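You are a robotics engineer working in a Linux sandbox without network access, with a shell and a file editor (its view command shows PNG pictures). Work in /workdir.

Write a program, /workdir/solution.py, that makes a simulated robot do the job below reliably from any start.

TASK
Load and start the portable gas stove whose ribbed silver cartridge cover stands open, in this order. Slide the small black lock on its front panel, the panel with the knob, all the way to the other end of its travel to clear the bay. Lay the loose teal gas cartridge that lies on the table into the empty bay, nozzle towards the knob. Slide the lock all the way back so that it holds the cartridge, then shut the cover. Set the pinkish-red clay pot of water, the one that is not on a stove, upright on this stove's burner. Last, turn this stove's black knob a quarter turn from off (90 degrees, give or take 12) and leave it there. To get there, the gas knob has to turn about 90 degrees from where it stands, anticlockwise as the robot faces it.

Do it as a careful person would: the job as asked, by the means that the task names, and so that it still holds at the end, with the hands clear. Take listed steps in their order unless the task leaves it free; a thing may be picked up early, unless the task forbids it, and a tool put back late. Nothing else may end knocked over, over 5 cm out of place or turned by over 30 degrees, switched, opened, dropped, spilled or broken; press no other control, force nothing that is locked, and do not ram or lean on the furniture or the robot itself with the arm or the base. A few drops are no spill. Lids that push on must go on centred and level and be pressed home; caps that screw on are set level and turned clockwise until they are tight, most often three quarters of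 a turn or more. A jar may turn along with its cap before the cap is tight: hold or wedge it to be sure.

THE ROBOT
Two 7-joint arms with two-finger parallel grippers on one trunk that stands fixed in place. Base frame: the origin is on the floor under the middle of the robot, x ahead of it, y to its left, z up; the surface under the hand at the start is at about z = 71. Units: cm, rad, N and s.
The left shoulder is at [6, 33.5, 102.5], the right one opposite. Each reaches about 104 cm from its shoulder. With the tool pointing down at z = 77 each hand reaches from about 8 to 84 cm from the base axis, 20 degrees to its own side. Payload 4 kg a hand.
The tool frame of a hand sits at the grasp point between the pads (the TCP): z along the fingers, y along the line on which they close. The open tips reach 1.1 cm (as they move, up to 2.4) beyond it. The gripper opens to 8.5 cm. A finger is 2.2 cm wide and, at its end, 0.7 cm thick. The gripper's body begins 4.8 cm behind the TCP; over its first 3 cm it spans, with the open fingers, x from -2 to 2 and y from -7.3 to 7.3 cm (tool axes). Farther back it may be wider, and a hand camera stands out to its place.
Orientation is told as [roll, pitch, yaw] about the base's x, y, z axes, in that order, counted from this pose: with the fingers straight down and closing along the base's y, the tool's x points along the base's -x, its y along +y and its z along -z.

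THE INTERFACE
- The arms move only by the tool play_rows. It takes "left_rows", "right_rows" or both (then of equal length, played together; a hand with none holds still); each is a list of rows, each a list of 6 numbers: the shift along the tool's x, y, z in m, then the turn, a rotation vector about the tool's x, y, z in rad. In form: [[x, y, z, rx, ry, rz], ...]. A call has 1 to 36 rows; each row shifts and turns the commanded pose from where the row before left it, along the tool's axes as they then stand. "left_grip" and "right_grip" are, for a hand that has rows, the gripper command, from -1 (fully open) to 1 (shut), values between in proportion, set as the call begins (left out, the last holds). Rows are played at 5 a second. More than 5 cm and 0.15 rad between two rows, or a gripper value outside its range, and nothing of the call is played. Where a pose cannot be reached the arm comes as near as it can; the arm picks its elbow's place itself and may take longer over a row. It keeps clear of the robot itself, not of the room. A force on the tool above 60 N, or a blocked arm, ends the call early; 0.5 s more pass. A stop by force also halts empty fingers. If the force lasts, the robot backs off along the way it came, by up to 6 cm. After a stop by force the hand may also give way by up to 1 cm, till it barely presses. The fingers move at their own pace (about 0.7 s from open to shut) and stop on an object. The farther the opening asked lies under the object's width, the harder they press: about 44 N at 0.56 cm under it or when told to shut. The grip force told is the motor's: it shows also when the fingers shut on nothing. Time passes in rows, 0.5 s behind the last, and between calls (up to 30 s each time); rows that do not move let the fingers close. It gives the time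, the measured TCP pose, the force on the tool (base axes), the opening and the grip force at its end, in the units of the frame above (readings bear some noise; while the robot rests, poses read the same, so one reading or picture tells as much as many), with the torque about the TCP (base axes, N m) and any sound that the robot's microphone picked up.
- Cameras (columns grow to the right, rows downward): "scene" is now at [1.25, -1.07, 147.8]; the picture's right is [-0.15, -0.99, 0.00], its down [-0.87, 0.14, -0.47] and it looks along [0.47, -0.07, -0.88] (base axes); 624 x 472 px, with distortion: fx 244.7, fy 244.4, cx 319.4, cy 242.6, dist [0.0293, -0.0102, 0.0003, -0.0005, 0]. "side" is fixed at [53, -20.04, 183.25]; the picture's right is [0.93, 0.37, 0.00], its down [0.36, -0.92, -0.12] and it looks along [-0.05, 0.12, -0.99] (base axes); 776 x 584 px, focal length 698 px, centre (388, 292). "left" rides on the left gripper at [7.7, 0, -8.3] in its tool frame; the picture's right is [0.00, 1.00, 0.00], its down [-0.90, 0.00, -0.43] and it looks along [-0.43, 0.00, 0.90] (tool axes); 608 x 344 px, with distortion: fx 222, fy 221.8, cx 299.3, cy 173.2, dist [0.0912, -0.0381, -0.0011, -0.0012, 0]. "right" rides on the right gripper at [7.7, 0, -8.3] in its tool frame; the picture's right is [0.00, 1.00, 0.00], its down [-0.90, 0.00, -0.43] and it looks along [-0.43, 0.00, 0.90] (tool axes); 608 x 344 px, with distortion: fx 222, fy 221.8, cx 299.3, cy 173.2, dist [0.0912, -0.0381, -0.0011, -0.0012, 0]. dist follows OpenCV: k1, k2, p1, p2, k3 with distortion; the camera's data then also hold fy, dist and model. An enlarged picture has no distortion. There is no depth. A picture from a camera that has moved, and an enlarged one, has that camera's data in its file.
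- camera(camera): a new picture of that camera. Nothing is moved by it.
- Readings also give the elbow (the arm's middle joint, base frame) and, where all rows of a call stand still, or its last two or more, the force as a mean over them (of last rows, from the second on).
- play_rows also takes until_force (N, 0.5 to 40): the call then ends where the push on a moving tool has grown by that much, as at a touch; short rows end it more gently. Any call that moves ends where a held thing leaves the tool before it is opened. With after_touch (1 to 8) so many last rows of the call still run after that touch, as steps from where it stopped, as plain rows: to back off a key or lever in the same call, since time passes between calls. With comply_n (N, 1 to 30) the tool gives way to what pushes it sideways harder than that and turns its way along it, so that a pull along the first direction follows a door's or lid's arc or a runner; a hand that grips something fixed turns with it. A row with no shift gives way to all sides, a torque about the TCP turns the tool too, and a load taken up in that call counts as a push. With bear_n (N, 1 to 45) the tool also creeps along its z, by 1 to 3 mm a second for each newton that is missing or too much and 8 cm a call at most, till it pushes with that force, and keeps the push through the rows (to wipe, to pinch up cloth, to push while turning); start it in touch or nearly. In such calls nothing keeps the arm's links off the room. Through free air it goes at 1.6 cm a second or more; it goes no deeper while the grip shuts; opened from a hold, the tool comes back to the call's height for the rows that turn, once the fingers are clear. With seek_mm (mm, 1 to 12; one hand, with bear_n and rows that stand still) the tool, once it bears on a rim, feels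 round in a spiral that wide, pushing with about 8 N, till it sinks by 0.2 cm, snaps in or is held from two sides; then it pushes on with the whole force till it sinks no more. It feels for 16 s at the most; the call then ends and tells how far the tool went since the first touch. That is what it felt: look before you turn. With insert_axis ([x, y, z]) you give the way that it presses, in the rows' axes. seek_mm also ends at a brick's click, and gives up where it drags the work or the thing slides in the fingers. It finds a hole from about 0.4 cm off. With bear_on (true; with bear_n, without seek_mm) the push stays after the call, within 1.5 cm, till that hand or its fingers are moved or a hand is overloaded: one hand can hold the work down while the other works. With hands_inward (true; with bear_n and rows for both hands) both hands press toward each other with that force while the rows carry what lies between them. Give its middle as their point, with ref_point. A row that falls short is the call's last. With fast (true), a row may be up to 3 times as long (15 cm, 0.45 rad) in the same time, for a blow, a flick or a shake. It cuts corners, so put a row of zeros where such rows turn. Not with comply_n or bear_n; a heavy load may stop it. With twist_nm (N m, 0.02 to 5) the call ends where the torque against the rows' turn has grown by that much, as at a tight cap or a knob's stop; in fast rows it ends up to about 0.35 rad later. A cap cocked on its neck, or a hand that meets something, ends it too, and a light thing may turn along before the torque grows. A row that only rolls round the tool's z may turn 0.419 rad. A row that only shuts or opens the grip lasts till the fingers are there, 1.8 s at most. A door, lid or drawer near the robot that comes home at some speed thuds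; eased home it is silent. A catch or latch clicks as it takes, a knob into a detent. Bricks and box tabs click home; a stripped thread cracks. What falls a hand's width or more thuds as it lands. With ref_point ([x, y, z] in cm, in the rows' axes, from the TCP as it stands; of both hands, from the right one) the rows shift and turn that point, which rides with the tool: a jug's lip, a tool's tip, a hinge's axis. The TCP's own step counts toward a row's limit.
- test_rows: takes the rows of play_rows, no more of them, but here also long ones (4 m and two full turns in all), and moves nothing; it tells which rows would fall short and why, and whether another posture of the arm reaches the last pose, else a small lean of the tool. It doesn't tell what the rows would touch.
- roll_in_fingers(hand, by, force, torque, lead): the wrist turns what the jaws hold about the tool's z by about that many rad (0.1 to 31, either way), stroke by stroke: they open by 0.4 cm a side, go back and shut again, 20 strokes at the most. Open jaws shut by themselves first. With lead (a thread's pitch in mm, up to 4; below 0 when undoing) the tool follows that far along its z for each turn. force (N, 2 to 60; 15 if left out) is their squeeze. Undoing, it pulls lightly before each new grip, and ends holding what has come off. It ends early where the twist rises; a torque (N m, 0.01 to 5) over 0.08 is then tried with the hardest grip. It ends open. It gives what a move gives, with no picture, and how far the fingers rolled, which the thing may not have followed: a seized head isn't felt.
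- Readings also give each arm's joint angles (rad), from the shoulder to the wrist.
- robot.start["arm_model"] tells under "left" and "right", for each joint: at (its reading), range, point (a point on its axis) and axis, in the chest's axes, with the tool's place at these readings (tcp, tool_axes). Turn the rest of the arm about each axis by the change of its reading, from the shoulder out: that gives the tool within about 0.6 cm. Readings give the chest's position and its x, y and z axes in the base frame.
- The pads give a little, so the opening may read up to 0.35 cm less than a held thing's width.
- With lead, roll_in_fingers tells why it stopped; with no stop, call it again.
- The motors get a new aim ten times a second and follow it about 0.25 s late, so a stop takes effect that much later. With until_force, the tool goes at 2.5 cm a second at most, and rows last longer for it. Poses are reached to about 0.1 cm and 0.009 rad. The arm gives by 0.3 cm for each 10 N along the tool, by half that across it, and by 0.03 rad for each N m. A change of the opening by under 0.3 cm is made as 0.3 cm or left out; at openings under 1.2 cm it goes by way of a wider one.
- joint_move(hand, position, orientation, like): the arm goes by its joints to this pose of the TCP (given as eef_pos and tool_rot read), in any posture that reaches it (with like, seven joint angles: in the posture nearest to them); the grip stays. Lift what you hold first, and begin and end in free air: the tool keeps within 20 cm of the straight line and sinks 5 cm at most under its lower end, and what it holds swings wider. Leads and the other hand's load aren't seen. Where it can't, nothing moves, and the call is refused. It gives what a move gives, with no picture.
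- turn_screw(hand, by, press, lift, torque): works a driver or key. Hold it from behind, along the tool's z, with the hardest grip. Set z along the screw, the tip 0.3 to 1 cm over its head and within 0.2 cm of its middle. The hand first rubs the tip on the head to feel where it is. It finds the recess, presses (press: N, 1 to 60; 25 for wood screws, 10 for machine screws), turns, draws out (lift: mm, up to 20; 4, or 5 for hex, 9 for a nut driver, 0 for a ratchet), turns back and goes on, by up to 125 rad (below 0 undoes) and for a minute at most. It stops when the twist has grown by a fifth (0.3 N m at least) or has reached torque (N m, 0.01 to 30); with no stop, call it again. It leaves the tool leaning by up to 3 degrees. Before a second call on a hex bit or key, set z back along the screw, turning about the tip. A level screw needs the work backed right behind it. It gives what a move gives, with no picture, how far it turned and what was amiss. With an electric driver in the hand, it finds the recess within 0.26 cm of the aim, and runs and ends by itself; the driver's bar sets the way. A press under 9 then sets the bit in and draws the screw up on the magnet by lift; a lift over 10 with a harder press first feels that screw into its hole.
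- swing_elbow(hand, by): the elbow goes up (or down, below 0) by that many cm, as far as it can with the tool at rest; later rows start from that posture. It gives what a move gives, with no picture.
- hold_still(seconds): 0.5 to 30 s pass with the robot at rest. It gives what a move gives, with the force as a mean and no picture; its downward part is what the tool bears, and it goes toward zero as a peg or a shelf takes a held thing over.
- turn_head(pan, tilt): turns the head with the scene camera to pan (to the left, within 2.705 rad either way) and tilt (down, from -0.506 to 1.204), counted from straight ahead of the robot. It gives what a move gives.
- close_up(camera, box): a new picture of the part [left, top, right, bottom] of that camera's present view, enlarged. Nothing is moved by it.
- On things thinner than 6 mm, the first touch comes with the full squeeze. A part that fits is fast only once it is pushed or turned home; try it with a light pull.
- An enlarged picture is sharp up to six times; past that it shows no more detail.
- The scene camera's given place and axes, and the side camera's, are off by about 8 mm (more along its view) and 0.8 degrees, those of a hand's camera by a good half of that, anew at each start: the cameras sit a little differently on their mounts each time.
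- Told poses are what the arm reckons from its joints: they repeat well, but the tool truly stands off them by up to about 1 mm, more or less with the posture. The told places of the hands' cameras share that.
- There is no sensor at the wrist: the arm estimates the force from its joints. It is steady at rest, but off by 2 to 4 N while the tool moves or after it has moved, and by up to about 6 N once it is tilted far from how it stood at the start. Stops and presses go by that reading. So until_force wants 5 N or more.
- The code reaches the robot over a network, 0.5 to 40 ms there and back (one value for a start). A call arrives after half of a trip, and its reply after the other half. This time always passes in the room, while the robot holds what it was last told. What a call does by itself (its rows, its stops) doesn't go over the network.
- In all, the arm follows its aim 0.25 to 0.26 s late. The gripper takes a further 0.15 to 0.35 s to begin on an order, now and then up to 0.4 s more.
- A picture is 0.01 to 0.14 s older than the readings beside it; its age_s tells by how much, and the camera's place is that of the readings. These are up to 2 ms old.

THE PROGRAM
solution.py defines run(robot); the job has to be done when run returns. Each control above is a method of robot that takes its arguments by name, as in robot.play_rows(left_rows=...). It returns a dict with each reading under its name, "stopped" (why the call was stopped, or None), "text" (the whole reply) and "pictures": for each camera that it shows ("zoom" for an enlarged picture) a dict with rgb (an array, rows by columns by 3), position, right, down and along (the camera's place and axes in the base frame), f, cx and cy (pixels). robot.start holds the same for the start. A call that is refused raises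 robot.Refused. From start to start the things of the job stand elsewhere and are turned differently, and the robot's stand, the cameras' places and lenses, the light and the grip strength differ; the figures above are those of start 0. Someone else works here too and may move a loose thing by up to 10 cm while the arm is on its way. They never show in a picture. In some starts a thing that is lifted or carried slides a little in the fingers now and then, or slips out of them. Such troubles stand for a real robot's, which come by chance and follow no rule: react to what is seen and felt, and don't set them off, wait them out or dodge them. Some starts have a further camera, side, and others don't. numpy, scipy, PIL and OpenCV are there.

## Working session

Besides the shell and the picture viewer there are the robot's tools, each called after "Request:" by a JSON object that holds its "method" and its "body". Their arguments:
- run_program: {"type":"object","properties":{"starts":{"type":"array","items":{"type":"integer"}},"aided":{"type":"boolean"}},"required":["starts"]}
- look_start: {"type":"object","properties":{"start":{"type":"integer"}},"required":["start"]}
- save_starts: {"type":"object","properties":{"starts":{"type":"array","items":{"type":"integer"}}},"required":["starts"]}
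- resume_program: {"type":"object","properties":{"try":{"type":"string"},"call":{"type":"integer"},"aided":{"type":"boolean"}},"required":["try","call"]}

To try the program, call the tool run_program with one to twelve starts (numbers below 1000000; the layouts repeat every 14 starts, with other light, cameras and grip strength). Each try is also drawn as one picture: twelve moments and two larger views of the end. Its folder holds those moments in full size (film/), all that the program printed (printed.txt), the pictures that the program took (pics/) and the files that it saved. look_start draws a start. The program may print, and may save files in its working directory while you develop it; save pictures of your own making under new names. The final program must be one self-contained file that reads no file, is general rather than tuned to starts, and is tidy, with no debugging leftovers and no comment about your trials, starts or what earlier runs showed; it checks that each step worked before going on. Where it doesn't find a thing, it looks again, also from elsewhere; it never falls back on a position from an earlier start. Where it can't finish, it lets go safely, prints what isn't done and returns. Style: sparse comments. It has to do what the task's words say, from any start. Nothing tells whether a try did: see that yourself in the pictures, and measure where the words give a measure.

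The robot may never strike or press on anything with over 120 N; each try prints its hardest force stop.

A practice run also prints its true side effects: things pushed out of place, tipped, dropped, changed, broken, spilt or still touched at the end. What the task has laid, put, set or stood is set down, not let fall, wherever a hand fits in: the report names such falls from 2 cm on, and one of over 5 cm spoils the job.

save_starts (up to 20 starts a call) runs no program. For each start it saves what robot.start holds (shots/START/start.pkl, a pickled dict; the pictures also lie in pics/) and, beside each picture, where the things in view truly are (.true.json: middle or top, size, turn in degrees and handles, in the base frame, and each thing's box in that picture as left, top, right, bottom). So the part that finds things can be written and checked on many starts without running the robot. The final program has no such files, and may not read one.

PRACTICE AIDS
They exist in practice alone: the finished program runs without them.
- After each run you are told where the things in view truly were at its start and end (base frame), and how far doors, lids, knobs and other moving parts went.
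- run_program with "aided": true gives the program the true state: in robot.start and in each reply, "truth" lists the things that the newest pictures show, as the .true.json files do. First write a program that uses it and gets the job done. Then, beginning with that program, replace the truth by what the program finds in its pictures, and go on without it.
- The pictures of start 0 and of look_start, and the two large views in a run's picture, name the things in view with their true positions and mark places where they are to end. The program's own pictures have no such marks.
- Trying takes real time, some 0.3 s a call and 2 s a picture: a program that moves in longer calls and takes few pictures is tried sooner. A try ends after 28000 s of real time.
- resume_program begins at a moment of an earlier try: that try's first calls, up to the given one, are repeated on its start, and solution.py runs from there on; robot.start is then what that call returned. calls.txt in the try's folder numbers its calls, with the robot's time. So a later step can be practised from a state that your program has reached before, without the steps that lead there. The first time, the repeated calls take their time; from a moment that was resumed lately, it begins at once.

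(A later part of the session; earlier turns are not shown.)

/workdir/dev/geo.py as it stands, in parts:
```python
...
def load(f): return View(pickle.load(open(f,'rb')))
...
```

Request:
{"method": "run_program", "body": {"starts": [201,202,203,204,205,206,207,208,209,210,211,212], "aided": true}}

```text
start 201: the program ran to its end; ended at 221 s after 154 calls; force stops 0; side effects: none; picture: runs/043_start201/film.png
truly, at the start (base frame, cm): cartridge lock middle [43.9, 1.1, 78.2], slid to 4.2 (shut 0.0, open 4.2); gas cartridge middle [52.9, -22.0, 74.2], turned -90.0 degrees; first stove cartridge bay top [51.1, -0.8, 72.9], turned -85.0 degrees; cartridge cover middle [51.8, -9.2, 77.3], turned to 100.0 degrees (shut 0.0, open 100.0); clay pot middle [89.8, -7.0, 74.5], turned -174.0 degrees; first stove burner top [48.7, 16.2, 80.9], turned -85.0 degrees; gas knob middle [36.0, -2.1, 76.1], turned to 0.0 degrees (shut 0.0, open 100.0); wind guard middle [48.7, 16.2, 80.9], turned -85.0 degrees; gas stove middle [49.0, 11.4, 76.0], turned -85.0 degrees; folded hand towel middle [46.1, 38.1, 72.2], its own corners [[36.7, 43.3, 71.3], [36.6, 42.5, 71.9], [35.7, 41.6, 72.4], [37.3, 43.4, 73.0]], 27% lying open
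truly, at the end (base frame, cm): cartridge lock middle [43.9, 1.1, 78.2], slid to 4.2 (shut 0.0, open 4.2); gas cartridge middle [51.0, -0.4, 76.2], turned -85.0 degrees; first stove cartridge bay top [51.1, -0.8, 72.9], turned -86.0 degrees; cartridge cover middle [51.2, -2.2, 78.9], turned to -0.0 degrees (shut 0.0, open 100.0); clay pot middle [49.0, 16.5, 84.4], turned 172.0 degrees; first stove burner top [48.7, 16.2, 80.9], turned -86.0 degrees; gas knob middle [36.0, -2.0, 76.1], turned to 89.8 degrees (shut 0.0, open 100.0); wooden pestle middle [48.1, 62.2, 85.1], turned -100.0 degrees; wooden mortar middle [46.7, 65.4, 79.4], turned -50.0 degrees; folded hand towel middle [46.1, 38.1, 72.2], its own corners [[36.7, 43.3, 71.3], [36.6, 42.5, 71.9], [35.7, 41.6, 72.4], [37.3, 43.4, 73.0]], 27% lying open; chopping board middle [48.1, 62.5, 72.9], turned -90.0 degrees; wind guard middle [48.7, 16.2, 80.9], turned -86.0 degrees
truly, parts that move: cartridge lock slides from 0 (shut) to 42 (open) mm: 42 at the start, -0 to 42 on the way, 42 at the end; cartridge cover turns from 0 (shut) to 100 (open) degrees: 100 at the start, -0 to 100 on the way, -0 at the end; gas knob turns from 0 (shut) to 100 (open) degrees: 0 at the start, 0 to 90 on the way, 89.8 at the end
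Done.

start 202: the program ran to its end; ended at 221 s after 150 calls; force stops 0; side effects: none; picture: runs/043_start202/film.png
truly, at the start (base frame, cm): cartridge lock middle [43.9, 11.1, 78.2], slid to 4.2 (shut 0.0, open 4.2); gas cartridge middle [52.8, -12.0, 74.2], turned -90.0 degrees; first stove cartridge bay top [51.1, 9.2, 72.9], turned -86.0 degrees; cartridge cover middle [51.8, 0.8, 77.3], turned to 100.0 degrees (shut 0.0, open 100.0); clay pot middle [88.4, -17.5, 74.5], turned -151.0 degrees; first stove burner top [48.7, 26.2, 80.9], turned -86.0 degrees; gas knob middle [36.0, 7.9, 76.1], turned to 0.0 degrees (shut 0.0, open 100.0); wind guard middle [48.7, 26.2, 80.9], turned -86.0 degrees; gas stove middle [49.0, 21.4, 76.0], turned -86.0 degrees; folded hand towel middle [46.1, 48.1, 72.2], its own corners [[36.7, 53.3, 71.3], [36.6, 52.5, 71.9], [35.7, 51.6, 72.4], [37.3, 53.3, 73.0]], 27% lying open
truly, at the end (base frame, cm): cartridge lock middle [43.9, 11.0, 78.2], slid to 4.2 (shut 0.0, open 4.2); gas cartridge middle [51.1, 9.2, 76.2], turned -85.0 degrees; first stove cartridge bay top [51.1, 9.2, 72.9], turned -85.0 degrees; cartridge cover middle [51.2, 7.7, 78.9], turned to -0.0 degrees (shut 0.0, open 100.0); clay pot middle [48.7, 26.1, 84.4], turned -166.0 degrees; first stove burner top [48.7, 26.2, 80.9], turned -85.0 degrees; gas knob middle [36.0, 7.9, 76.1], turned to 90.5 degrees (shut 0.0, open 100.0); wind guard middle [48.7, 26.2, 80.9], turned -85.0 degrees; wooden pestle middle [48.1, 72.2, 85.1], turned -100.0 degrees; folded hand towel middle [46.1, 48.1, 72.2], its own corners [[36.7, 53.3, 71.3], [36.6, 52.5, 71.9], [35.7, 51.6, 72.4], [37.3, 53.3, 73.0]], 27% lying open; gas stove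 middle [49.0, 21.4, 76.0], turned -85.0 degrees
truly, parts that move: cartridge lock slides from 0 (shut) to 42 (open) mm: 42 at the start, -0 to 42 on the way, 42 at the end; cartridge cover turns from 0 (shut) to 100 (open) degrees: 100 at the start, -0 to 100 on the way, -0 at the end; gas knob turns from 0 (shut) to 100 (open) degrees: 0 at the start, 0 to 90.5 on the way, 90.5 at the end
Done.

start 203: the program ran to its end; ended at 228 s after 154 calls; force stops 0; side effects: none; picture: runs/043_start203/film.png
truly, at the start (base frame, cm): cartridge lock middle [43.9, 6.1, 78.2], slid to 4.2 (shut 0.0, open 4.2); gas cartridge middle [52.8, -17.0, 74.2], turned -90.0 degrees; first stove cartridge bay top [51.1, 4.2, 72.9], turned -86.0 degrees; cartridge cover middle [51.8, -4.2, 77.3], turned to 100.0 degrees (shut 0.0, open 100.0); clay pot middle [91.0, -22.9, 74.5], turned -132.0 degrees; first stove burner top [48.7, 21.2, 80.9], turned -86.0 degrees; gas knob middle [36.0, 2.9, 76.1], turned to 0.0 degrees (shut 0.0, open 100.0); wind guard middle [48.7, 21.2, 80.9], turned -86.0 degrees; gas stove middle [49.0, 16.4, 76.0], turned -86.0 degrees; folded hand towel middle [46.1, 43.1, 72.2], its own corners [[36.7, 48.3, 71.3], [36.6, 47.5, 71.9], [35.7, 46.6, 72.4], [37.3, 48.3, 73.0]], 27% lying open
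truly, at the end (base frame, cm): cartridge lock middle [43.9, 6.1, 78.2], slid to 4.2 (shut 0.0, open 4.2); gas cartridge middle [50.9, 4.0, 76.2], turned -84.0 degrees; first stove cartridge bay top [51.1, 4.2, 72.9], turned -86.0 degrees; cartridge cover middle [51.2, 2.7, 78.9], turned to -0.0 degrees (shut 0.0, open 100.0); clay pot middle [48.7, 21.2, 84.4], turned -72.0 degrees; first stove burner top [48.7, 21.2, 80.9], turned -86.0 degrees; gas knob middle [36.0, 2.9, 76.1], turned to 90.8 degrees (shut 0.0, open 100.0); wooden pestle middle [48.1, 67.2, 85.1], turned -100.0 degrees; folded hand towel middle [46.1, 43.1, 72.2], its own corners [[36.7, 48.3, 71.3], [36.6, 47.5, 71.9], [35.7, 46.6, 72.4], [37.3, 48.3, 73.0]], 27% lying open; wind guard middle [48.7, 21.2, 80.9], turned -86.0 degrees; wooden mortar middle [46.7, 70.4, 79.4], turned -50.0 degrees
truly, parts that move: cartridge lock slides from 0 (shut) to 42 (open) mm: 42 at the start, -0 to 42 on the way, 42 at the end; cartridge cover turns from 0 (shut) to 100 (open) degrees: 100 at the start, -0 to 100 on the way, -0 at the end; gas knob turns from 0 (shut) to 100 (open) degrees: 0 at the start, 0 to 90.8 on the way, 90.8 at the end
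Done.

start 204: the program ran to its end; ended at 193 s after 134 calls; force stops 0; side effects: none; picture: runs/043_start204/film.png
truly, at the start (base frame, cm): cartridge lock middle [38.9, 1.1, 78.2], slid to 4.2 (shut 0.0, open 4.2); gas cartridge middle [47.8, -22.0, 74.2], turned -90.0 degrees; first stove cartridge bay top [46.1, -0.8, 72.9], turned -86.0 degrees; cartridge cover middle [46.8, -9.2, 77.3], turned to 100.0 degrees (shut 0.0, open 100.0); clay pot middle [78.1, -24.0, 74.5], turned 178.0 degrees; first stove burner top [43.7, 16.2, 80.9], turned -86.0 degrees; gas knob middle [31.0, -2.1, 76.1], turned to 0.0 degrees (shut 0.0, open 100.0); wind guard middle [43.7, 16.2, 80.9], turned -86.0 degrees; gas stove middle [44.0, 11.4, 76.0], turned -86.0 degrees; folded hand towel middle [41.1, 38.1, 72.2], its own corners [[31.7, 43.3, 71.3], [31.6, 42.5, 71.9], [30.7, 41.6, 72.4], [32.3, 43.3, 73.0]], 27% lying open
truly, at the end (base frame, cm): cartridge lock middle [38.9, 1.0, 78.2], slid to 4.2 (shut 0.0, open 4.2); gas cartridge middle [46.0, -1.0, 76.2], turned -84.0 degrees; first stove cartridge bay top [46.1, -0.8, 72.9], turned -85.0 degrees; cartridge cover middle [46.2, -2.3, 78.9], turned to -0.0 degrees (shut 0.0, open 100.0); clay pot middle [43.9, 16.2, 84.4], turned 173.0 degrees; first stove burner top [43.7, 16.2, 80.9], turned -85.0 degrees; gas knob middle [31.0, -2.1, 76.1], turned to 89.2 degrees (shut 0.0, open 100.0); wooden pestle middle [43.1, 62.2, 85.1], turned -100.0 degrees; wooden mortar middle [41.7, 65.4, 79.4], turned -50.0 degrees; folded hand towel middle [41.1, 38.1, 72.2], its own corners [[31.7, 43.3, 71.3], [31.6, 42.5, 71.9], [30.7, 41.6, 72.4], [32.3, 43.3, 73.0]], 27% lying open; chopping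 board middle [43.1, 62.5, 72.9], turned -90.0 degrees; wind guard middle [43.7, 16.2, 80.9], turned -85.0 degrees; non-slip mat middle [42.8, 61.3, 71.2], turned -90.0 degrees
truly, parts that move: cartridge lock slides from 0 (shut) to 42 (open) mm: 42 at the start, -0 to 42 on the way, 42 at the end; cartridge cover turns from 0 (shut) to 100 (open) degrees: 100 at the start, -0 to 100 on the way, -0 at the end; gas knob turns from 0 (shut) to 100 (open) degrees: 0 at the start, 0 to 89.2 on the way, 89.2 at the end
Done.

start 205: the program ran to its end; ended at 214 s after 150 calls; force stops 0; side effects: none; picture: runs/043_start205/film.png
truly, at the start (base frame, cm): cartridge lock middle [43.9, 6.1, 78.2], slid to 4.2 (shut 0.0, open 4.2); gas cartridge middle [52.8, -17.0, 74.2], turned -90.0 degrees; first stove cartridge bay top [51.1, 4.2, 72.9], turned -86.0 degrees; cartridge cover middle [51.8, -4.2, 77.3], turned to 100.0 degrees (shut 0.0, open 100.0); clay pot middle [92.1, -8.9, 74.5], turned -1.0 degrees; first stove burner top [48.7, 21.2, 80.9], turned -86.0 degrees; gas knob middle [36.0, 2.9, 76.1], turned to 0.0 degrees (shut 0.0, open 100.0); wind guard middle [48.7, 21.2, 80.9], turned -86.0 degrees; gas stove middle [49.0, 16.4, 76.0], turned -86.0 degrees; folded hand towel middle [46.1, 43.1, 72.2], its own corners [[36.7, 48.3, 71.3], [36.6, 47.5, 71.9], [35.7, 46.6, 72.4], [37.3, 48.3, 73.0]], 27% lying open
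truly, at the end (base frame, cm): cartridge lock middle [43.9, 6.1, 78.2], slid to 4.2 (shut 0.0, open 4.2); gas cartridge middle [51.2, 4.1, 76.2], turned -84.0 degrees; first stove cartridge bay top [51.1, 4.2, 72.9], turned -86.0 degrees; cartridge cover middle [51.2, 2.7, 78.9], turned to -0.0 degrees (shut 0.0, open 100.0); clay pot middle [48.7, 21.2, 84.4], turned -7.0 degrees; first stove burner top [48.7, 21.2, 80.9], turned -86.0 degrees; gas knob middle [36.0, 2.9, 76.1], turned to 91.9 degrees (shut 0.0, open 100.0); wooden pestle middle [48.1, 67.2, 85.1], turned -100.0 degrees; folded hand towel middle [46.1, 43.1, 72.2], its own corners [[36.7, 48.3, 71.3], [36.6, 47.5, 71.9], [35.7, 46.6, 72.4], [37.3, 48.3, 73.0]], 27% lying open; wind guard middle [48.7, 21.2, 80.9], turned -86.0 degrees; wooden mortar middle [46.7, 70.4, 79.4], turned -50.0 degrees
truly, parts that move: cartridge lock slides from 0 (shut) to 42 (open) mm: 42 at the start, -0 to 42 on the way, 42 at the end; cartridge cover turns from 0 (shut) to 100 (open) degrees: 100 at the start, -0 to 100 on the way, -0 at the end; gas knob turns from 0 (shut) to 100 (open) degrees: 0 at the start, 0 to 91.9 on the way, 91.9 at the end
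Done.

start 206: the program ran to its end; ended at 220 s after 151 calls; force stops 0; side effects: none; picture: runs/043_start206/film.png
truly, at the start (base frame, cm): cartridge lock middle [48.9, 6.1, 78.2], slid to 4.2 (shut 0.0, open 4.2); gas cartridge middle [57.9, -17.0, 74.2], turned -90.0 degrees; first stove cartridge bay top [56.1, 4.2, 72.9], turned -85.0 degrees; cartridge cover middle [56.8, -4.2, 77.3], turned to 100.0 degrees (shut 0.0, open 100.0); clay pot middle [89.2, -23.4, 74.5], turned 44.0 degrees; first stove burner top [53.7, 21.2, 80.9], turned -85.0 degrees; gas knob middle [41.0, 2.9, 76.1], turned to 0.0 degrees (shut 0.0, open 100.0); wind guard middle [53.7, 21.2, 80.9], turned -85.0 degrees; gas stove middle [54.0, 16.4, 76.0], turned -85.0 degrees; folded hand towel middle [51.1, 43.1, 72.2], its own corners [[41.7, 48.3, 71.3], [41.6, 47.5, 71.9], [40.7, 46.6, 72.4], [42.3, 48.4, 73.0]], 27% lying open
truly, at the end (base frame, cm): cartridge lock middle [48.9, 6.1, 78.2], slid to 4.2 (shut 0.0, open 4.2); gas cartridge middle [56.0, 4.0, 76.1], turned -84.0 degrees; first stove cartridge bay top [56.1, 4.2, 72.9], turned -86.0 degrees; cartridge cover middle [56.2, 2.8, 78.9], turned to -0.0 degrees (shut 0.0, open 100.0); clay pot middle [53.9, 21.4, 84.4], turned 109.0 degrees; first stove burner top [53.7, 21.2, 80.9], turned -86.0 degrees; gas knob middle [41.0, 2.9, 76.1], turned to 89.1 degrees (shut 0.0, open 100.0); wooden pestle middle [53.1, 67.2, 85.1], turned -100.0 degrees; folded hand towel middle [51.1, 43.1, 72.2], its own corners [[41.7, 48.3, 71.3], [41.6, 47.5, 71.9], [40.7, 46.6, 72.4], [42.3, 48.4, 73.0]], 27% lying open; wind guard middle [53.7, 21.2, 80.9], turned -86.0 degrees; wooden mortar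 middle [51.7, 70.4, 79.4], turned -50.0 degrees
truly, parts that move: cartridge lock slides from 0 (shut) to 42 (open) mm: 42 at the start, -0 to 42 on the way, 42 at the end; cartridge cover turns from 0 (shut) to 100 (open) degrees: 100 at the start, -0 to 100 on the way, -0 at the end; gas knob turns from 0 (shut) to 100 (open) degrees: 0 at the start, 0 to 89.1 on the way, 89.1 at the end
Done.

start 207: the program ran to its end; ended at 253 s after 174 calls; force stops 0; side effects: none; picture: runs/043_start207/film.png
truly, at the start (base frame, cm): cartridge lock middle [43.9, 6.1, 78.2], slid to 4.2 (shut 0.0, open 4.2); gas cartridge middle [52.8, -17.0, 74.2], turned -90.0 degrees; first stove cartridge bay top [51.1, 4.2, 72.9], turned -86.0 degrees; cartridge cover middle [51.8, -4.2, 77.3], turned to 100.0 degrees (shut 0.0, open 100.0); clay pot middle [90.4, -13.7, 74.5], turned -80.0 degrees; first stove burner top [48.7, 21.2, 80.9], turned -86.0 degrees; gas knob middle [36.0, 2.9, 76.1], turned to 0.0 degrees (shut 0.0, open 100.0); wind guard middle [48.7, 21.2, 80.9], turned -86.0 degrees; gas stove middle [49.0, 16.4, 76.0], turned -86.0 degrees; folded hand towel middle [46.1, 43.1, 72.2], its own corners [[36.7, 48.3, 71.3], [36.6, 47.5, 71.9], [35.7, 46.6, 72.4], [37.3, 48.3, 73.0]], 27% lying open
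truly, at the end (base frame, cm): cartridge lock middle [43.9, 6.1, 78.2], slid to 4.2 (shut 0.0, open 4.2); gas cartridge middle [51.0, 3.9, 76.2], turned -85.0 degrees; first stove cartridge bay top [51.1, 4.2, 72.9], turned -85.0 degrees; cartridge cover middle [51.2, 2.7, 78.9], turned to -0.0 degrees (shut 0.0, open 100.0); clay pot middle [49.0, 21.3, 84.4], turned -72.0 degrees; first stove burner top [48.7, 21.2, 80.9], turned -85.0 degrees; gas knob middle [36.0, 2.9, 76.1], turned to 88.7 degrees (shut 0.0, open 100.0); wooden pestle middle [48.1, 67.2, 85.1], turned -100.0 degrees; folded hand towel middle [46.1, 43.1, 72.2], its own corners [[36.7, 48.3, 71.3], [36.6, 47.5, 71.9], [35.7, 46.6, 72.4], [37.3, 48.3, 73.0]], 27% lying open; wind guard middle [48.7, 21.2, 80.9], turned -86.0 degrees; wooden mortar middle [46.7, 70.4, 79.4], turned -50.0 degrees
truly, parts that move: cartridge lock slides from 0 (shut) to 42 (open) mm: 42 at the start, -0 to 42 on the way, 42 at the end; cartridge cover turns from 0 (shut) to 100 (open) degrees: 100 at the start, -0 to 100 on the way, -0 at the end; gas knob turns from 0 (shut) to 100 (open) degrees: 0 at the start, 0 to 88.7 on the way, 88.7 at the end
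Done.

start 208: the program ran to its end; ended at 292 s after 193 calls; force stops 0; side effects: none; picture: runs/043_start208/film.png
truly, at the start (base frame, cm): cartridge lock middle [43.9, 6.1, 78.2], slid to 4.2 (shut 0.0, open 4.2); gas cartridge middle [52.8, -17.0, 74.2], turned -90.0 degrees; first stove cartridge bay top [51.1, 4.2, 72.9], turned -86.0 degrees; cartridge cover middle [51.8, -4.2, 77.3], turned to 100.0 degrees (shut 0.0, open 100.0); clay pot middle [84.0, -25.3, 74.5], turned -117.0 degrees; first stove burner top [48.7, 21.2, 80.9], turned -86.0 degrees; gas knob middle [36.0, 2.9, 76.1], turned to 0.0 degrees (shut 0.0, open 100.0); wind guard middle [48.7, 21.2, 80.9], turned -86.0 degrees; gas stove middle [49.0, 16.4, 76.0], turned -86.0 degrees; folded hand towel middle [46.1, 43.1, 72.2], its own corners [[36.7, 48.3, 71.3], [36.6, 47.5, 71.9], [35.7, 46.6, 72.4], [37.3, 48.3, 73.0]], 27% lying open
truly, at the end (base frame, cm): cartridge lock middle [43.9, 6.1, 78.2], slid to 4.2 (shut 0.0, open 4.2); gas cartridge middle [50.8, 4.6, 76.2], turned 95.0 degrees; first stove cartridge bay top [51.2, 4.2, 72.9], turned -85.0 degrees; cartridge cover middle [51.2, 2.8, 78.9], turned to -0.0 degrees (shut 0.0, open 100.0); clay pot middle [48.8, 21.2, 84.4], turned -71.0 degrees; first stove burner top [48.7, 21.2, 80.9], turned -85.0 degrees; gas knob middle [36.0, 2.9, 76.1], turned to 91.5 degrees (shut 0.0, open 100.0); wooden pestle middle [48.1, 67.2, 85.1], turned -100.0 degrees; folded hand towel middle [46.1, 43.1, 72.2], its own corners [[36.7, 48.3, 71.3], [36.6, 47.5, 71.9], [35.7, 46.6, 72.4], [37.3, 48.3, 73.0]], 27% lying open; wind guard middle [48.7, 21.2, 80.9], turned -85.0 degrees; wooden mortar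 middle [46.7, 70.4, 79.4], turned -50.0 degrees
truly, parts that move: cartridge lock slides from 0 (shut) to 42 (open) mm: 42 at the start, -0 to 42 on the way, 42 at the end; cartridge cover turns from 0 (shut) to 100 (open) degrees: 100 at the start, -0 to 100 on the way, -0 at the end; gas knob turns from 0 (shut) to 100 (open) degrees: 0 at the start, 0 to 91.7 on the way, 91.5 at the end
Done.

start 209: the program ran to its end; ended at 208 s after 151 calls; force stops 0; side effects: none; picture: runs/043_start209/film.png
truly, at the start (base frame, cm): cartridge lock middle [48.9, 6.1, 78.2], slid to 4.2 (shut 0.0, open 4.2); gas cartridge middle [57.8, -17.0, 74.2], turned -90.0 degrees; first stove cartridge bay top [56.1, 4.2, 72.9], turned -86.0 degrees; cartridge cover middle [56.8, -4.2, 77.3], turned to 100.0 degrees (shut 0.0, open 100.0); clay pot middle [84.8, -17.1, 74.5], turned 8.0 degrees; first stove burner top [53.7, 21.2, 80.9], turned -86.0 degrees; gas knob middle [41.0, 2.9, 76.1], turned to 0.0 degrees (shut 0.0, open 100.0); wind guard middle [53.7, 21.2, 80.9], turned -86.0 degrees; gas stove middle [54.0, 16.4, 76.0], turned -86.0 degrees; folded hand towel middle [51.1, 43.1, 72.2], its own corners [[41.7, 48.3, 71.3], [41.6, 47.5, 71.9], [40.7, 46.6, 72.4], [42.3, 48.3, 73.0]], 27% lying open
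truly, at the end (base frame, cm): cartridge lock middle [48.9, 6.1, 78.2], slid to 4.2 (shut 0.0, open 4.2); gas cartridge middle [55.9, 4.0, 76.2], turned -84.0 degrees; first stove cartridge bay top [56.1, 4.2, 72.9], turned -86.0 degrees; cartridge cover middle [56.2, 2.7, 78.9], turned to -0.0 degrees (shut 0.0, open 100.0); clay pot middle [54.1, 21.5, 84.4], turned -7.0 degrees; first stove burner top [53.7, 21.2, 80.9], turned -86.0 degrees; gas knob middle [41.0, 2.9, 76.1], turned to 89.6 degrees (shut 0.0, open 100.0); wooden pestle middle [53.1, 67.2, 85.1], turned -100.0 degrees; folded hand towel middle [51.1, 43.1, 72.2], its own corners [[41.7, 48.3, 71.3], [41.6, 47.5, 71.9], [40.7, 46.6, 72.4], [42.3, 48.3, 73.0]], 27% lying open; wind guard middle [53.7, 21.2, 80.9], turned -86.0 degrees; wooden mortar middle [51.7, 70.4, 79.4], turned -50.0 degrees
truly, parts that move: cartridge lock slides from 0 (shut) to 42 (open) mm: 42 at the start, -0 to 42 on the way, 42 at the end; cartridge cover turns from 0 (shut) to 100 (open) degrees: 100 at the start, -0 to 100 on the way, -0 at the end; gas knob turns from 0 (shut) to 100 (open) degrees: 0 at the start, 0 to 89.7 on the way, 89.6 at the end
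Done.

start 210: the program ran to its end; ended at 216 s after 150 calls; force stops 0; side effects: none; picture: runs/043_start210/film.png
truly, at the start (base frame, cm): cartridge lock middle [43.9, 6.1, 78.2], slid to 4.2 (shut 0.0, open 4.2); gas cartridge middle [52.8, -17.0, 74.2], turned -90.0 degrees; first stove cartridge bay top [51.1, 4.2, 72.9], turned -86.0 degrees; cartridge cover middle [51.8, -4.2, 77.3], turned to 100.0 degrees (shut 0.0, open 100.0); clay pot middle [81.6, -16.5, 74.5], turned -175.0 degrees; first stove burner top [48.7, 21.2, 80.9], turned -86.0 degrees; gas knob middle [36.0, 2.9, 76.1], turned to 0.0 degrees (shut 0.0, open 100.0); wind guard middle [48.7, 21.2, 80.9], turned -86.0 degrees; gas stove middle [49.0, 16.4, 76.0], turned -86.0 degrees; folded hand towel middle [46.1, 43.1, 72.2], its own corners [[36.7, 48.3, 71.3], [36.6, 47.5, 71.9], [35.7, 46.6, 72.4], [37.3, 48.3, 73.0]], 27% lying open
truly, at the end (base frame, cm): cartridge lock middle [43.9, 6.0, 78.2], slid to 4.2 (shut 0.0, open 4.2); gas cartridge middle [51.2, 4.6, 76.2], turned -85.0 degrees; first stove cartridge bay top [51.1, 4.2, 72.9], turned -85.0 degrees; cartridge cover middle [51.2, 2.7, 78.9], turned to -0.0 degrees (shut 0.0, open 100.0); clay pot middle [49.0, 21.2, 84.4], turned 178.0 degrees; first stove burner top [48.7, 21.2, 80.9], turned -85.0 degrees; gas knob middle [36.0, 2.9, 76.1], turned to 90.3 degrees (shut 0.0, open 100.0); wooden pestle middle [48.1, 67.2, 85.1], turned -100.0 degrees; folded hand towel middle [46.1, 43.1, 72.2], its own corners [[36.7, 48.3, 71.3], [36.6, 47.5, 71.9], [35.7, 46.6, 72.4], [37.3, 48.3, 73.0]], 27% lying open; wind guard middle [48.7, 21.2, 80.9], turned -85.0 degrees; wooden mortar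 middle [46.7, 70.4, 79.4], turned -50.0 degrees
truly, parts that move: cartridge lock slides from 0 (shut) to 42 (open) mm: 42 at the start, -0 to 42 on the way, 42 at the end; cartridge cover turns from 0 (shut) to 100 (open) degrees: 100 at the start, -0 to 100 on the way, -0 at the end; gas knob turns from 0 (shut) to 100 (open) degrees: 0 at the start, 0 to 90.3 on the way, 90.3 at the end
Done.

start 211: the program ran to its end; ended at 273 s after 182 calls; force stops 0; side effects: none; picture: runs/043_start211/film.png
truly, at the start (base frame, cm): cartridge lock middle [38.9, 11.1, 78.2], slid to 4.2 (shut 0.0, open 4.2); gas cartridge middle [47.8, -12.0, 74.2], turned -90.0 degrees; first stove cartridge bay top [46.1, 9.2, 72.9], turned -86.0 degrees; cartridge cover middle [46.8, 0.8, 77.3], turned to 100.0 degrees (shut 0.0, open 100.0); clay pot middle [84.1, -15.3, 74.5], turned 48.0 degrees; first stove burner top [43.7, 26.2, 80.9], turned -86.0 degrees; gas knob middle [31.0, 7.9, 76.1], turned to 0.0 degrees (shut 0.0, open 100.0); wind guard middle [43.7, 26.2, 80.9], turned -86.0 degrees; gas stove middle [44.0, 21.4, 76.0], turned -86.0 degrees; folded hand towel middle [41.1, 48.1, 72.2], its own corners [[31.7, 53.3, 71.3], [31.6, 52.5, 71.9], [30.7, 51.6, 72.4], [32.3, 53.3, 73.0]], 27% lying open
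truly, at the end (base frame, cm): cartridge lock middle [38.9, 11.1, 78.2], slid to 4.2 (shut 0.0, open 4.2); gas cartridge middle [46.4, 9.0, 76.1], turned -84.0 degrees; first stove cartridge bay top [46.1, 9.2, 72.9], turned -86.0 degrees; cartridge cover middle [46.2, 7.7, 78.9], turned to -0.0 degrees (shut 0.0, open 100.0); clay pot middle [44.1, 26.2, 84.4], turned 109.0 degrees; first stove burner top [43.7, 26.2, 80.9], turned -86.0 degrees; gas knob middle [31.0, 7.9, 76.1], turned to 88.3 degrees (shut 0.0, open 100.0); wind guard middle [43.7, 26.2, 80.9], turned -86.0 degrees; wooden pestle middle [43.1, 72.2, 85.1], turned -100.0 degrees; folded hand towel middle [41.1, 48.1, 72.2], its own corners [[31.7, 53.3, 71.3], [31.6, 52.5, 71.9], [30.7, 51.6, 72.4], [32.3, 53.3, 73.0]], 27% lying open; gas stove middle [44.0, 21.4, 76.0], turned -86.0 degrees
truly, parts that move: cartridge lock slides from 0 (shut) to 42 (open) mm: 42 at the start, -0 to 42 on the way, 42 at the end; cartridge cover turns from 0 (shut) to 100 (open) degrees: 100 at the start, -0 to 100 on the way, -0 at the end; gas knob turns from 0 (shut) to 100 (open) degrees: 0 at the start, 0 to 88.4 on the way, 88.3 at the end
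Done.

start 212: the program ran to its end; ended at 198 s after 135 calls; force stops 0; side effects: none; picture: runs/043_start212/film.png
truly, at the start (base frame, cm): cartridge lock middle [38.9, 6.1, 78.2], slid to 4.2 (shut 0.0, open 4.2); gas cartridge middle [47.8, -17.0, 74.2], turned -90.0 degrees; first stove cartridge bay top [46.1, 4.2, 72.9], turned -86.0 degrees; cartridge cover middle [46.8, -4.2, 77.3], turned to 100.0 degrees (shut 0.0, open 100.0); clay pot middle [82.1, -16.6, 74.5], turned -143.0 degrees; first stove burner top [43.7, 21.2, 80.9], turned -86.0 degrees; gas knob middle [31.0, 2.9, 76.1], turned to 0.0 degrees (shut 0.0, open 100.0); wind guard middle [43.7, 21.2, 80.9], turned -86.0 degrees; gas stove middle [44.0, 16.4, 76.0], turned -86.0 degrees; folded hand towel middle [41.1, 43.1, 72.2], its own corners [[31.7, 48.3, 71.3], [31.6, 47.5, 71.9], [30.7, 46.6, 72.4], [32.3, 48.3, 73.0]], 27% lying open
truly, at the end (base frame, cm): cartridge lock middle [38.9, 6.1, 78.2], slid to 4.2 (shut 0.0, open 4.2); gas cartridge middle [45.9, 4.7, 76.1], turned -85.0 degrees; first stove cartridge bay top [46.1, 4.2, 72.9], turned -85.0 degrees; cartridge cover middle [46.2, 2.7, 78.9], turned to -0.0 degrees (shut 0.0, open 100.0); clay pot middle [43.5, 21.1, 84.4], turned -77.0 degrees; first stove burner top [43.7, 21.2, 80.9], turned -85.0 degrees; gas knob middle [31.0, 2.9, 76.1], turned to 91.8 degrees (shut 0.0, open 100.0); wooden pestle middle [43.1, 67.2, 85.1], turned -100.0 degrees; folded hand towel middle [41.1, 43.1, 72.2], its own corners [[31.7, 48.3, 71.3], [31.6, 47.5, 71.9], [30.7, 46.6, 72.4], [32.3, 48.3, 73.0]], 27% lying open; wind guard middle [43.7, 21.2, 80.9], turned -86.0 degrees; wooden mortar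 middle [41.7, 70.4, 79.4], turned -50.0 degrees
truly, parts that move: cartridge lock slides from 0 (shut) to 42 (open) mm: 42 at the start, -0 to 42 on the way, 42 at the end; cartridge cover turns from 0 (shut) to 100 (open) degrees: 100 at the start, -0 to 100 on the way, -0 at the end; gas knob turns from 0 (shut) to 100 (open) degrees: 0 at the start, 0 to 92 on the way, 91.8 at the end
Done.
```

```bash
cd /workdir; ./lg 043_start208 '== slide_lock' 110
```

```text
 39.8 #34 == slide_lock None
 43.4 #36   rows 12 {g -1.0} [58.67, -17.78, 94.39] F [0.0, 2.2, -0.8] w 8.5 
 43.4 #37   camera right
 43.4 #37 see_pot None
 43.4 #37 see_cartridge ([55.43 -17.01 74.13 | 0.0 0.0 -0.2] 0.99)
 43.4 #37 see_cartridge ([55.43 -17.01 74.13 | 0.0 0.0 -0.3] 0.99)
 43.4 #37 see_cartridge ([57.76 -17.02 74.28 | 0.0 0.0 -0.0] 0.73)
 43.4 #37 == view_cartridge [52.87 -17.00 74.13 | 0.0 0.0 179.8]
 43.4 #37 == find_cartridge [52.87 -17.00 74.13 | 0.0 0.0 179.8]
 43.4 #38 == lies_well True
 43.4 #38 cover_angle None
 43.4 #38 == cover_shut False
 43.4 #38 lock_place 9.60
 43.4 #38 == slide_lock None
 45.3 #40   rows 5 {g -1.0} [60.72, -17.02, 94.05] F [-2.8, 1.0, 2.0] w 8.5 
 46.8 #41   rows 5  [60.63, -17.1, 85.39] F [-1.5, 1.4, 2.3] w 8.5 
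 46.8 #42   camera right
 46.8 #42 fit_pose ([52.83 -17.01 74.23 | 0.0 0.0 179.8] 0.99)
 46.8 #42 == cartridge_still_there [52.83 -17.01 74.23 | 0.0 0.0 179.8]
 51.8 #43   rows 11 {uf: 10} [60.65, -17.04, 75.53] F [-0.3, -0.6, 2.4] w 8.5 
 53.9 #44   rows 1 {g 1.0} [60.66, -17.03, 75.57] F [-1.1, 1.7, 0.7] w 0.0 
 53.9 #44 == grasp_cartridge False
 53.9 #44 == take_cartridge False
 55.6 #45   rows 1 {g -1.0} [60.66, -17.03, 75.57] F [-1.1, 1.8, 0.8] w 8.47 
 57.9 #46   rows 9  [60.65, -17.04, 84.62] F [0.1, 1.3, -0.8] w 8.47 
 57.9 #46 == let_go None
 57.9 #46 == put_back None
 59.4 #47   rows 5  [60.59, -17.02, 94.08] F [0.2, 1.4, -0.1] w 8.47 
 62.6 #49   rows 13 {g -1.0} [39.86, 6.16, 95.9] F [-0.9, -0.8, 1.7] w 8.47 
 62.6 #50   camera right lock=0.0 cartridge=([49.8, -21.3, 74.2], 131.0, 90) cover=100.0 guard=([48.7, 21.2, 80.9], -85.0, 0)
 62.6 #50 fit_pose ([50.13 4.21 71.03 | 0.0 0.0 4.7] 1.00)
 62.6 #50 == inspect None
 62.6 #50 fit_pose ([51.15 4.15 76.18 | 0.0 0.0 -175.5] 0.00)
 62.6 #50 == cartridge_seated False
 65.9 #52   rows 11 {g -1.0} [53.03, -16.98, 94.22] F [-1.1, -1.0, 0.1] w 8.47 
 65.9 #53   camera right
 65.9 #53 see_pot None
 65.9 #53 see_cartridge ([51.70 -19.56 74.11 | 0.0 0.0 41.1] 0.98)
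 65.9 #53 see_cartridge ([51.71 -19.56 74.11 | 0.0 0.0 41.1] 0.98)
 65.9 #53 see_cartridge ([53.39 -18.06 74.22 | 0.0 0.0 41.4] 0.71)
 65.9 #53 == view_cartridge [49.78 -21.24 74.11 | 0.0 0.0 -138.9]
 65.9 #53 == find_cartridge [49.78 -21.24 74.11 | 0.0 0.0 -138.9]
 65.9 #53 == lies_well False
 65.9 #53 cover_angle None
 65.9 #53 == cover_shut False
 74.1 #56   rows 33 {g -1.0} [49.84, -21.18, 94.1] F [-0.6, 0.0, 0.1] w 8.47 
 75.6 #57   rows 5  [49.73, -21.3, 84.38] F [-0.6, -1.2, -0.6] w 8.47 
 75.6 #58   camera right
 75.6 #58 fit_pose ([49.90 -21.23 74.12 | 0.0 0.0 -139.1] 0.98)
 75.6 #58 == cartridge_still_there [49.90 -21.23 74.12 | 0.0 0.0 -139.1]
 80.6 #59   rows 11 {uf: 10} [49.89, -21.24, 74.39] F [0.6, 1.2, 0.4] w 8.47 
 82.4 #60   rows 1 {g 1.0} [49.89, -21.24, 74.41] F [0.5, 1.3, 0.9] w 6.44 
 82.4 #60 == grasp_cartridge True
 83.9 #61   rows 5  [49.8, -21.23, 77.41] F [1.5, 0.6, -3.9] w 6.44 
 83.9 #61 == shift_cartridge None
 86.9 #62   rows 12  [49.76, -21.26, 94.06] F [0.5, 1.1, -4.8] w 6.44 
 89.6 #63   rows 11  [53.92, -18.67, 94.0] F [-1.8, 0.4, -3.2] w 6.44 
 92.5 #64   rows 12  [53.88, -18.69, 77.55] F [-1.3, 0.1, -2.0] w 6.44 
 94.9 #65   rows 8 {uf: 10} [53.93, -18.66, 74.4] F [0.3, 0.0, 3.8] w 6.44 
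 96.0 #66   rows 1 {g -1.0} [53.89, -18.69, 74.3] F [-0.9, 1.0, 1.6] w 8.5 
 98.3 #67   rows 9  [53.9, -18.69, 83.27] F [-1.0, 0.8, 0.2] w 8.5 
 98.3 #67 == let_go None
 98.3 #67 == put_back None
 99.8 #68   rows 5  [53.93, -18.71, 94.04] F [-2.6, 0.6, 0.2] w 8.5 
107.6 #70   rows 36 {g -1.0} [40.12, 5.91, 96.08] F [-1.4, -1.5, 0.8] w 8.5 
108.7 #71   rows 3 {g -1.0} [39.93, 6.26, 96.2] F [-0.4, 1.9, -0.1] w 8.5 
108.7 #72   camera right cartridge=([53.8, -18.7, 74.2], 95.0, 90)
108.7 #72 fit_pose ([50.05 4.13 71.03 | 0.0 0.0 4.6] 1.00)
108.7 #72 == inspect None
108.7 #72 fit_pose ([51.15 4.15 76.18 | 0.0 0.0 -175.5] 0.00)
108.7 #72 == cartridge_seated False
112.4 #74   rows 13 {g -1.0} [59.15, -19.18, 94.18] F [-2.0, 1.2, 1.0] w 8.5 
112.4 #75   camera right
112.4 #75 see_pot None
112.4 #75 see_cartridge ([56.39 -18.48 74.12 | 0.0 0.0 4.4] 0.98)
112.4 #75 see_cartridge ([56.39 -18.48 74.12 | 0.0 0.0 4.4] 0.99)
112.4 #75 see_cartridge ([58.65 -18.31 74.25 | 0.0 0.0 4.5] 0.73)
112.4 #75 == view_cartridge [53.84 -18.68 74.12 | 0.0 0.0 -175.6]
112.4 #75 == find_cartridge [53.84 -18.68 74.12 | 0.0 0.0 -175.6]
112.4 #76 == lies_well True
112.4 #76 cover_angle None
112.4 #76 == cover_shut False
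112.4 #76 lock_place 9.60
112.4 #76 == slide_lock None
114.2 #78   rows 4 {g -1.0} [61.64, -18.05, 94.1] F [-3.4, -0.5, 0.6] w 8.5 
115.7 #79   rows 5  [61.57, -18.14, 85.31] F [-0.5, 0.8, 3.5] w 8.5 
115.7 #80   camera right
115.7 #80 fit_pose ([53.81 -18.68 74.16 | 0.0 0.0 -175.6] 0.99)
115.7 #80 == cartridge_still_there [53.81 -18.68 74.16 | 0.0 0.0 -175.6]
120.6 #81   rows 11 {uf: 10} [61.55, -17.98, 75.51] F [-0.3, 0.5, 2.2] w 8.5 
122.4 #82   rows 1 {g 1.0} [61.56, -17.98, 75.55] F [-1.0, 0.6, 2.1] w 6.44 
122.4 #82 == grasp_cartridge True
123.8 #83   rows 4  [61.61, -18.07, 78.54] F [-2.1, -0.5, -2.6] w 6.44 
123.8 #84   camera right cartridge=([53.9, -18.7, 77.0], 91.0, 91)
123.8 #84 fit_pose ([54.09 -18.92 76.46 | 0.3 8.4 -173.2] 0.72)
123.8 #84 == cartridge_in_hand [7.57 -0.29 2.05 | -179.8 -8.2 -2.6]
123.8 #84 == take_cartridge True
126.4 #85   rows 10  [61.68, -18.09, 94.0] F [-0.7, -0.2, -3.5] w 6.44 
129.3 #86   rows 12  [58.46, 1.02, 95.24] F [-0.7, 0.2, -1.3] w 6.44 
129.3 #87   camera right cartridge=([51.2, 0.9, 92.2], 80.0, 104)
129.3 #87 fit_pose ([51.46 0.88 91.69 | -19.9 21.3 -175.7] 0.69)
129.3 #87 == cartridge_in_hand [7.57 -0.27 2.06 | -179.8 -9.0 -2.7]
131.1 #88   rows 6  [58.63, 2.43, 87.69] F [-0.8, 0.9, -1.3] w 6.44 
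131.1 #89   camera right cartridge=([50.9, 2.3, 85.9], 90.0, 94)
131.1 #89 fit_pose ([51.14 2.28 85.30 | -20.4 11.0 -175.6] 0.60)
131.1 #89 == cartridge_in_hand [7.58 -0.28 2.08 | -179.8 -8.0 -2.7]
132.3 #90   rows 3  [58.44, 2.78, 85.87] F [-1.3, 0.7, -2.3] w 6.44 
136.0 #91   rows 14 {uf: 7} [58.45, 3.99, 79.82] F [-0.8, -0.1, -1.2] w 6.44 
137.2 #92   rows 1 {g -0.61} [58.47, 4.0, 79.86] F [0.2, -0.4, 0.2] w 6.89 
139.4 #93   rows 8 {uf: 10} [58.52, 3.37, 82.84] F [-0.8, 0.9, 0.1] w 6.89 
```

```bash
cd /workdir && cat dev/r.py; ls runs/043_start208/pics | head -30; ls runs/043_start208/film; python - <<'E'
import pickle,numpy as np
from PIL import Image
c=pickle.load(open('runs/043_start208/calls.pkl','rb'))
ims=[c[i][2]['pictures']['right']['rgb'] for i in (37,53,75,84)]
im=np.vstack([np.hstack(ims[:2]),np.hstack(ims[2:])])
Image.fromarray(im).resize((1824,1032),Image.LANCZOS).save('/tmp/a.png')
for i in (43,44): print(c[i][2]['text'][:900])
E
```

```text
import pickle,glob,sys,json,time,importlib.util,numpy as np,cv2
from numpy.linalg import inv,norm
from PIL import Image
from scipy.spatial.transform import Rotation as Rot
exec(open('/workdir/src/a_see.py').read()); exec(open('/workdir/src/b_act.py').read())
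np.set_printoptions(precision=2,suppress=True,linewidth=170)
def vec(M): return np.r_[M[:3,3],Rot.from_matrix(M[:3,:3]).as_euler('xyz',degrees=True)]
class Run:
    def __init__(s,tag):
        s.dir=sorted(glob.glob(f'/workdir/runs/{tag}*'))[0]; s.calls=pickle.load(open(s.dir+'/calls.pkl','rb'))
        s.cams=[i for i,(n,k,d) in enumerate(s.calls) if n=='camera' and k['camera']=='right']
    def reading(s,i):
        while 'right_tool_rot' not in s.calls[i][2]: i-=1
        return s.calls[i][2]
    def tool(s,i):
        r=s.reading(i); return at(*r['right_eef_pos'])@turn('xyz',np.degrees(r['right_tool_rot']))@DOWN
    def opening(s,i): return s.reading(i)['right_gripper_width']
    def raw(s,i):
        p=s.calls[i][2]['pictures']; return View(list(p.values())[0],s.tool(i))
    def view(s,i,mount=None):
        v=s.raw(i); v.correct(np.eye(4) if mount is None else mount); v.hide_fingers(s.opening(i)); return v
    def mount(s):
        a,b=s.cams[:2]; return mount_by_pads([s.raw(a),s.raw(b)],[s.opening(a),s.opening(b)])[0]
    def truth(s,i,name):
        for j in list(range(i,-1,-1))+list(range(i,len(s.calls))):
            for o in s.calls[j][2].get('truth') or []:
                if o['name']==name: return o
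    def stove(s,i=0):
        c=s.truth(i,'cartridge cover'); g=s.truth(i,'wind guard')['centre']; yaw=np.degrees(np.arcsin(c['axis'][1]))
        b=s.truth(i,'first stove cartridge bay')['top']; yaw=np.degrees(np.arctan2(g[1]-b[1],g[0]-b[0]))-90-np.degrees(np.arctan2(1.06,17.2))
        return at(g[0],g[1],g[2]-9.9)@turn('z',yaw)@at(y=-17.2)
def draw(v,pose=None,outline=None,k=2,im=None):
    if im is None:
        im=cv2.resize(v.rgb,None,fx=k,fy=k,interpolation=cv2.INTER_CUBIC); im=(255*(im/255)**.7).astype(np.uint8)
        c=cv2.resize(v.clear,None,fx=k,fy=k); im[cv2.Canny(c*255,10,20)>0]=(255,0,255)
    if pose is None: return im
    for e in outline((inv(pose)@v.pose)[:3,3]):
        q,n,f,seen=snap(v,pose,e,3); p=v.project(pose,e.points)
        for a,b,ff,ss in zip(p,q,f,seen):
            if ss: cv2.circle(im,tuple(np.int32(((a+.5)*k-.5)*16)),20,(0,255,0) if ff and norm(a-b)<1.5 else (255,255,0) if ff else (255,0,0),-1,cv2.LINE_AA,4)
    return im
def show(ims,cols=1,out='/tmp/a.png',w=None):
    if w: ims=[cv2.resize(i,(w,int(i.shape[0]*w/i.shape[1])),interpolation=cv2.INTER_AREA) for i in ims]
    H=max(i.shape[0] for i in ims);W=max(i.shape[1] for i in ims)
    M=np.zeros((H*((len(ims)+cols-1)//cols),W*cols,3),np.uint8)
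    for j,i in enumerate(ims): M[j//cols*H:j//cols*H+i.shape[0],j%cols*W:j%cols*W+i.shape[1]]=i
    Image.fromarray(M).save(out)
000_left.json
000_left.png
000_right.json
000_right.png
000_scene.json
000_scene.png
000_side.json
000_side.png
007_right.json
007_right.png
009_right.json
009_right.png
010_scene.json
010_scene.png
014_right.json
014_right.png
017_right.json
017_right.png
021_right.json
021_right.png
026_right.json
026_right.png
040_right.json
040_right.png
043_right.json
043_right.png
049_right.json
049_right.png
059_right.json
059_right.png
00_0s.png
01_15s.png
02_40s.png
03_58s.png
04_81s.png
05_98s.png
06_129s.png
07_155s.png
08_177s.png
09_200s.png
10_250s.png
11_292s.png
clock: 51.8
left_eef_pos: [35.03, 44.99, 112.02]
left_tool_rot: [0.0, 0.0, 0.0]
left_contact_force: [0.3, -1.5, -1.2]
left_moment: [0.21, -0.21, -0.04]
left_gripper_width: 8.5
left_grip_force: 0.1
left_joint angles: [-1.627, 0.4, -1.728, 1.593, 0.394, 1.611, 3.042]
left_elbow: [3.81, 48.71, 141.5]
right_eef_pos: [60.65, -17.04, 75.53]
right_tool_rot: [-0.005, 0.002, -0.011]
right_contact_force: [-0.3, -0.6, 2.4]
right_moment: [0.16, 0.11, 0.03]
right_gripper_width: 8.5
right_grip_force: 0.1
right_joint angles: [-0.106, 1.1, -0.805, 1.356, 0.841, 1.044, 2.281]
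right_elbow: [43.01, -37.71, 122.01]
right joints allow a turn about the tool's z of: [6.283, -0.873]
chest position: [0.02, -0.01, 102.48]
chest axes: [[1.0, 0.0, 0.0], [0.0, 1.0, 0.0], [0.0, 0.0, 1.0]]
head pan, tilt: [-0.002, 0.949]
clock: 53.9
left_eef_pos: [35.03, 44.99, 112.02]
left_tool_rot: [0.0, 0.0, 0.0]
left_contact_force: [0.3, -1.5, -0.9]
left_mean force: [0.27, -1.5, -1.03]
left_moment: [0.2, -0.26, -0.03]
left_gripper_width: 8.5
left_grip_force: 0.0
left_joint angles: [-1.627, 0.4, -1.728, 1.593, 0.394, 1.611, 3.042]
left_elbow: [3.81, 48.71, 141.5]
right_eef_pos: [60.66, -17.03, 75.57]
right_tool_rot: [0.001, 0.002, -0.01]
right_contact_force: [-1.1, 1.7, 0.7]
right_mean force: [-0.81, 0.74, 1.34]
right_moment: [-0.18, -0.12, -0.12]
right_gripper_width: 0.0
right_grip_force: 25.0
right_joint angles: [-0.112, 1.1, -0.806, 1.358, 0.84, 1.038, 2.285]
right_elbow: [43.0, -37.91, 122.01]
right joints allow a turn about the tool's z of: [6.283, -0.873]
chest position: [0.02, -0.01, 102.48]
chest axes: [[1.0, 0.0, 0.0], [0.0, 1.0, 0.0], [0.0, 0.0, 1.0]]
head pan, tilt: [-0.002, 0.949]
```

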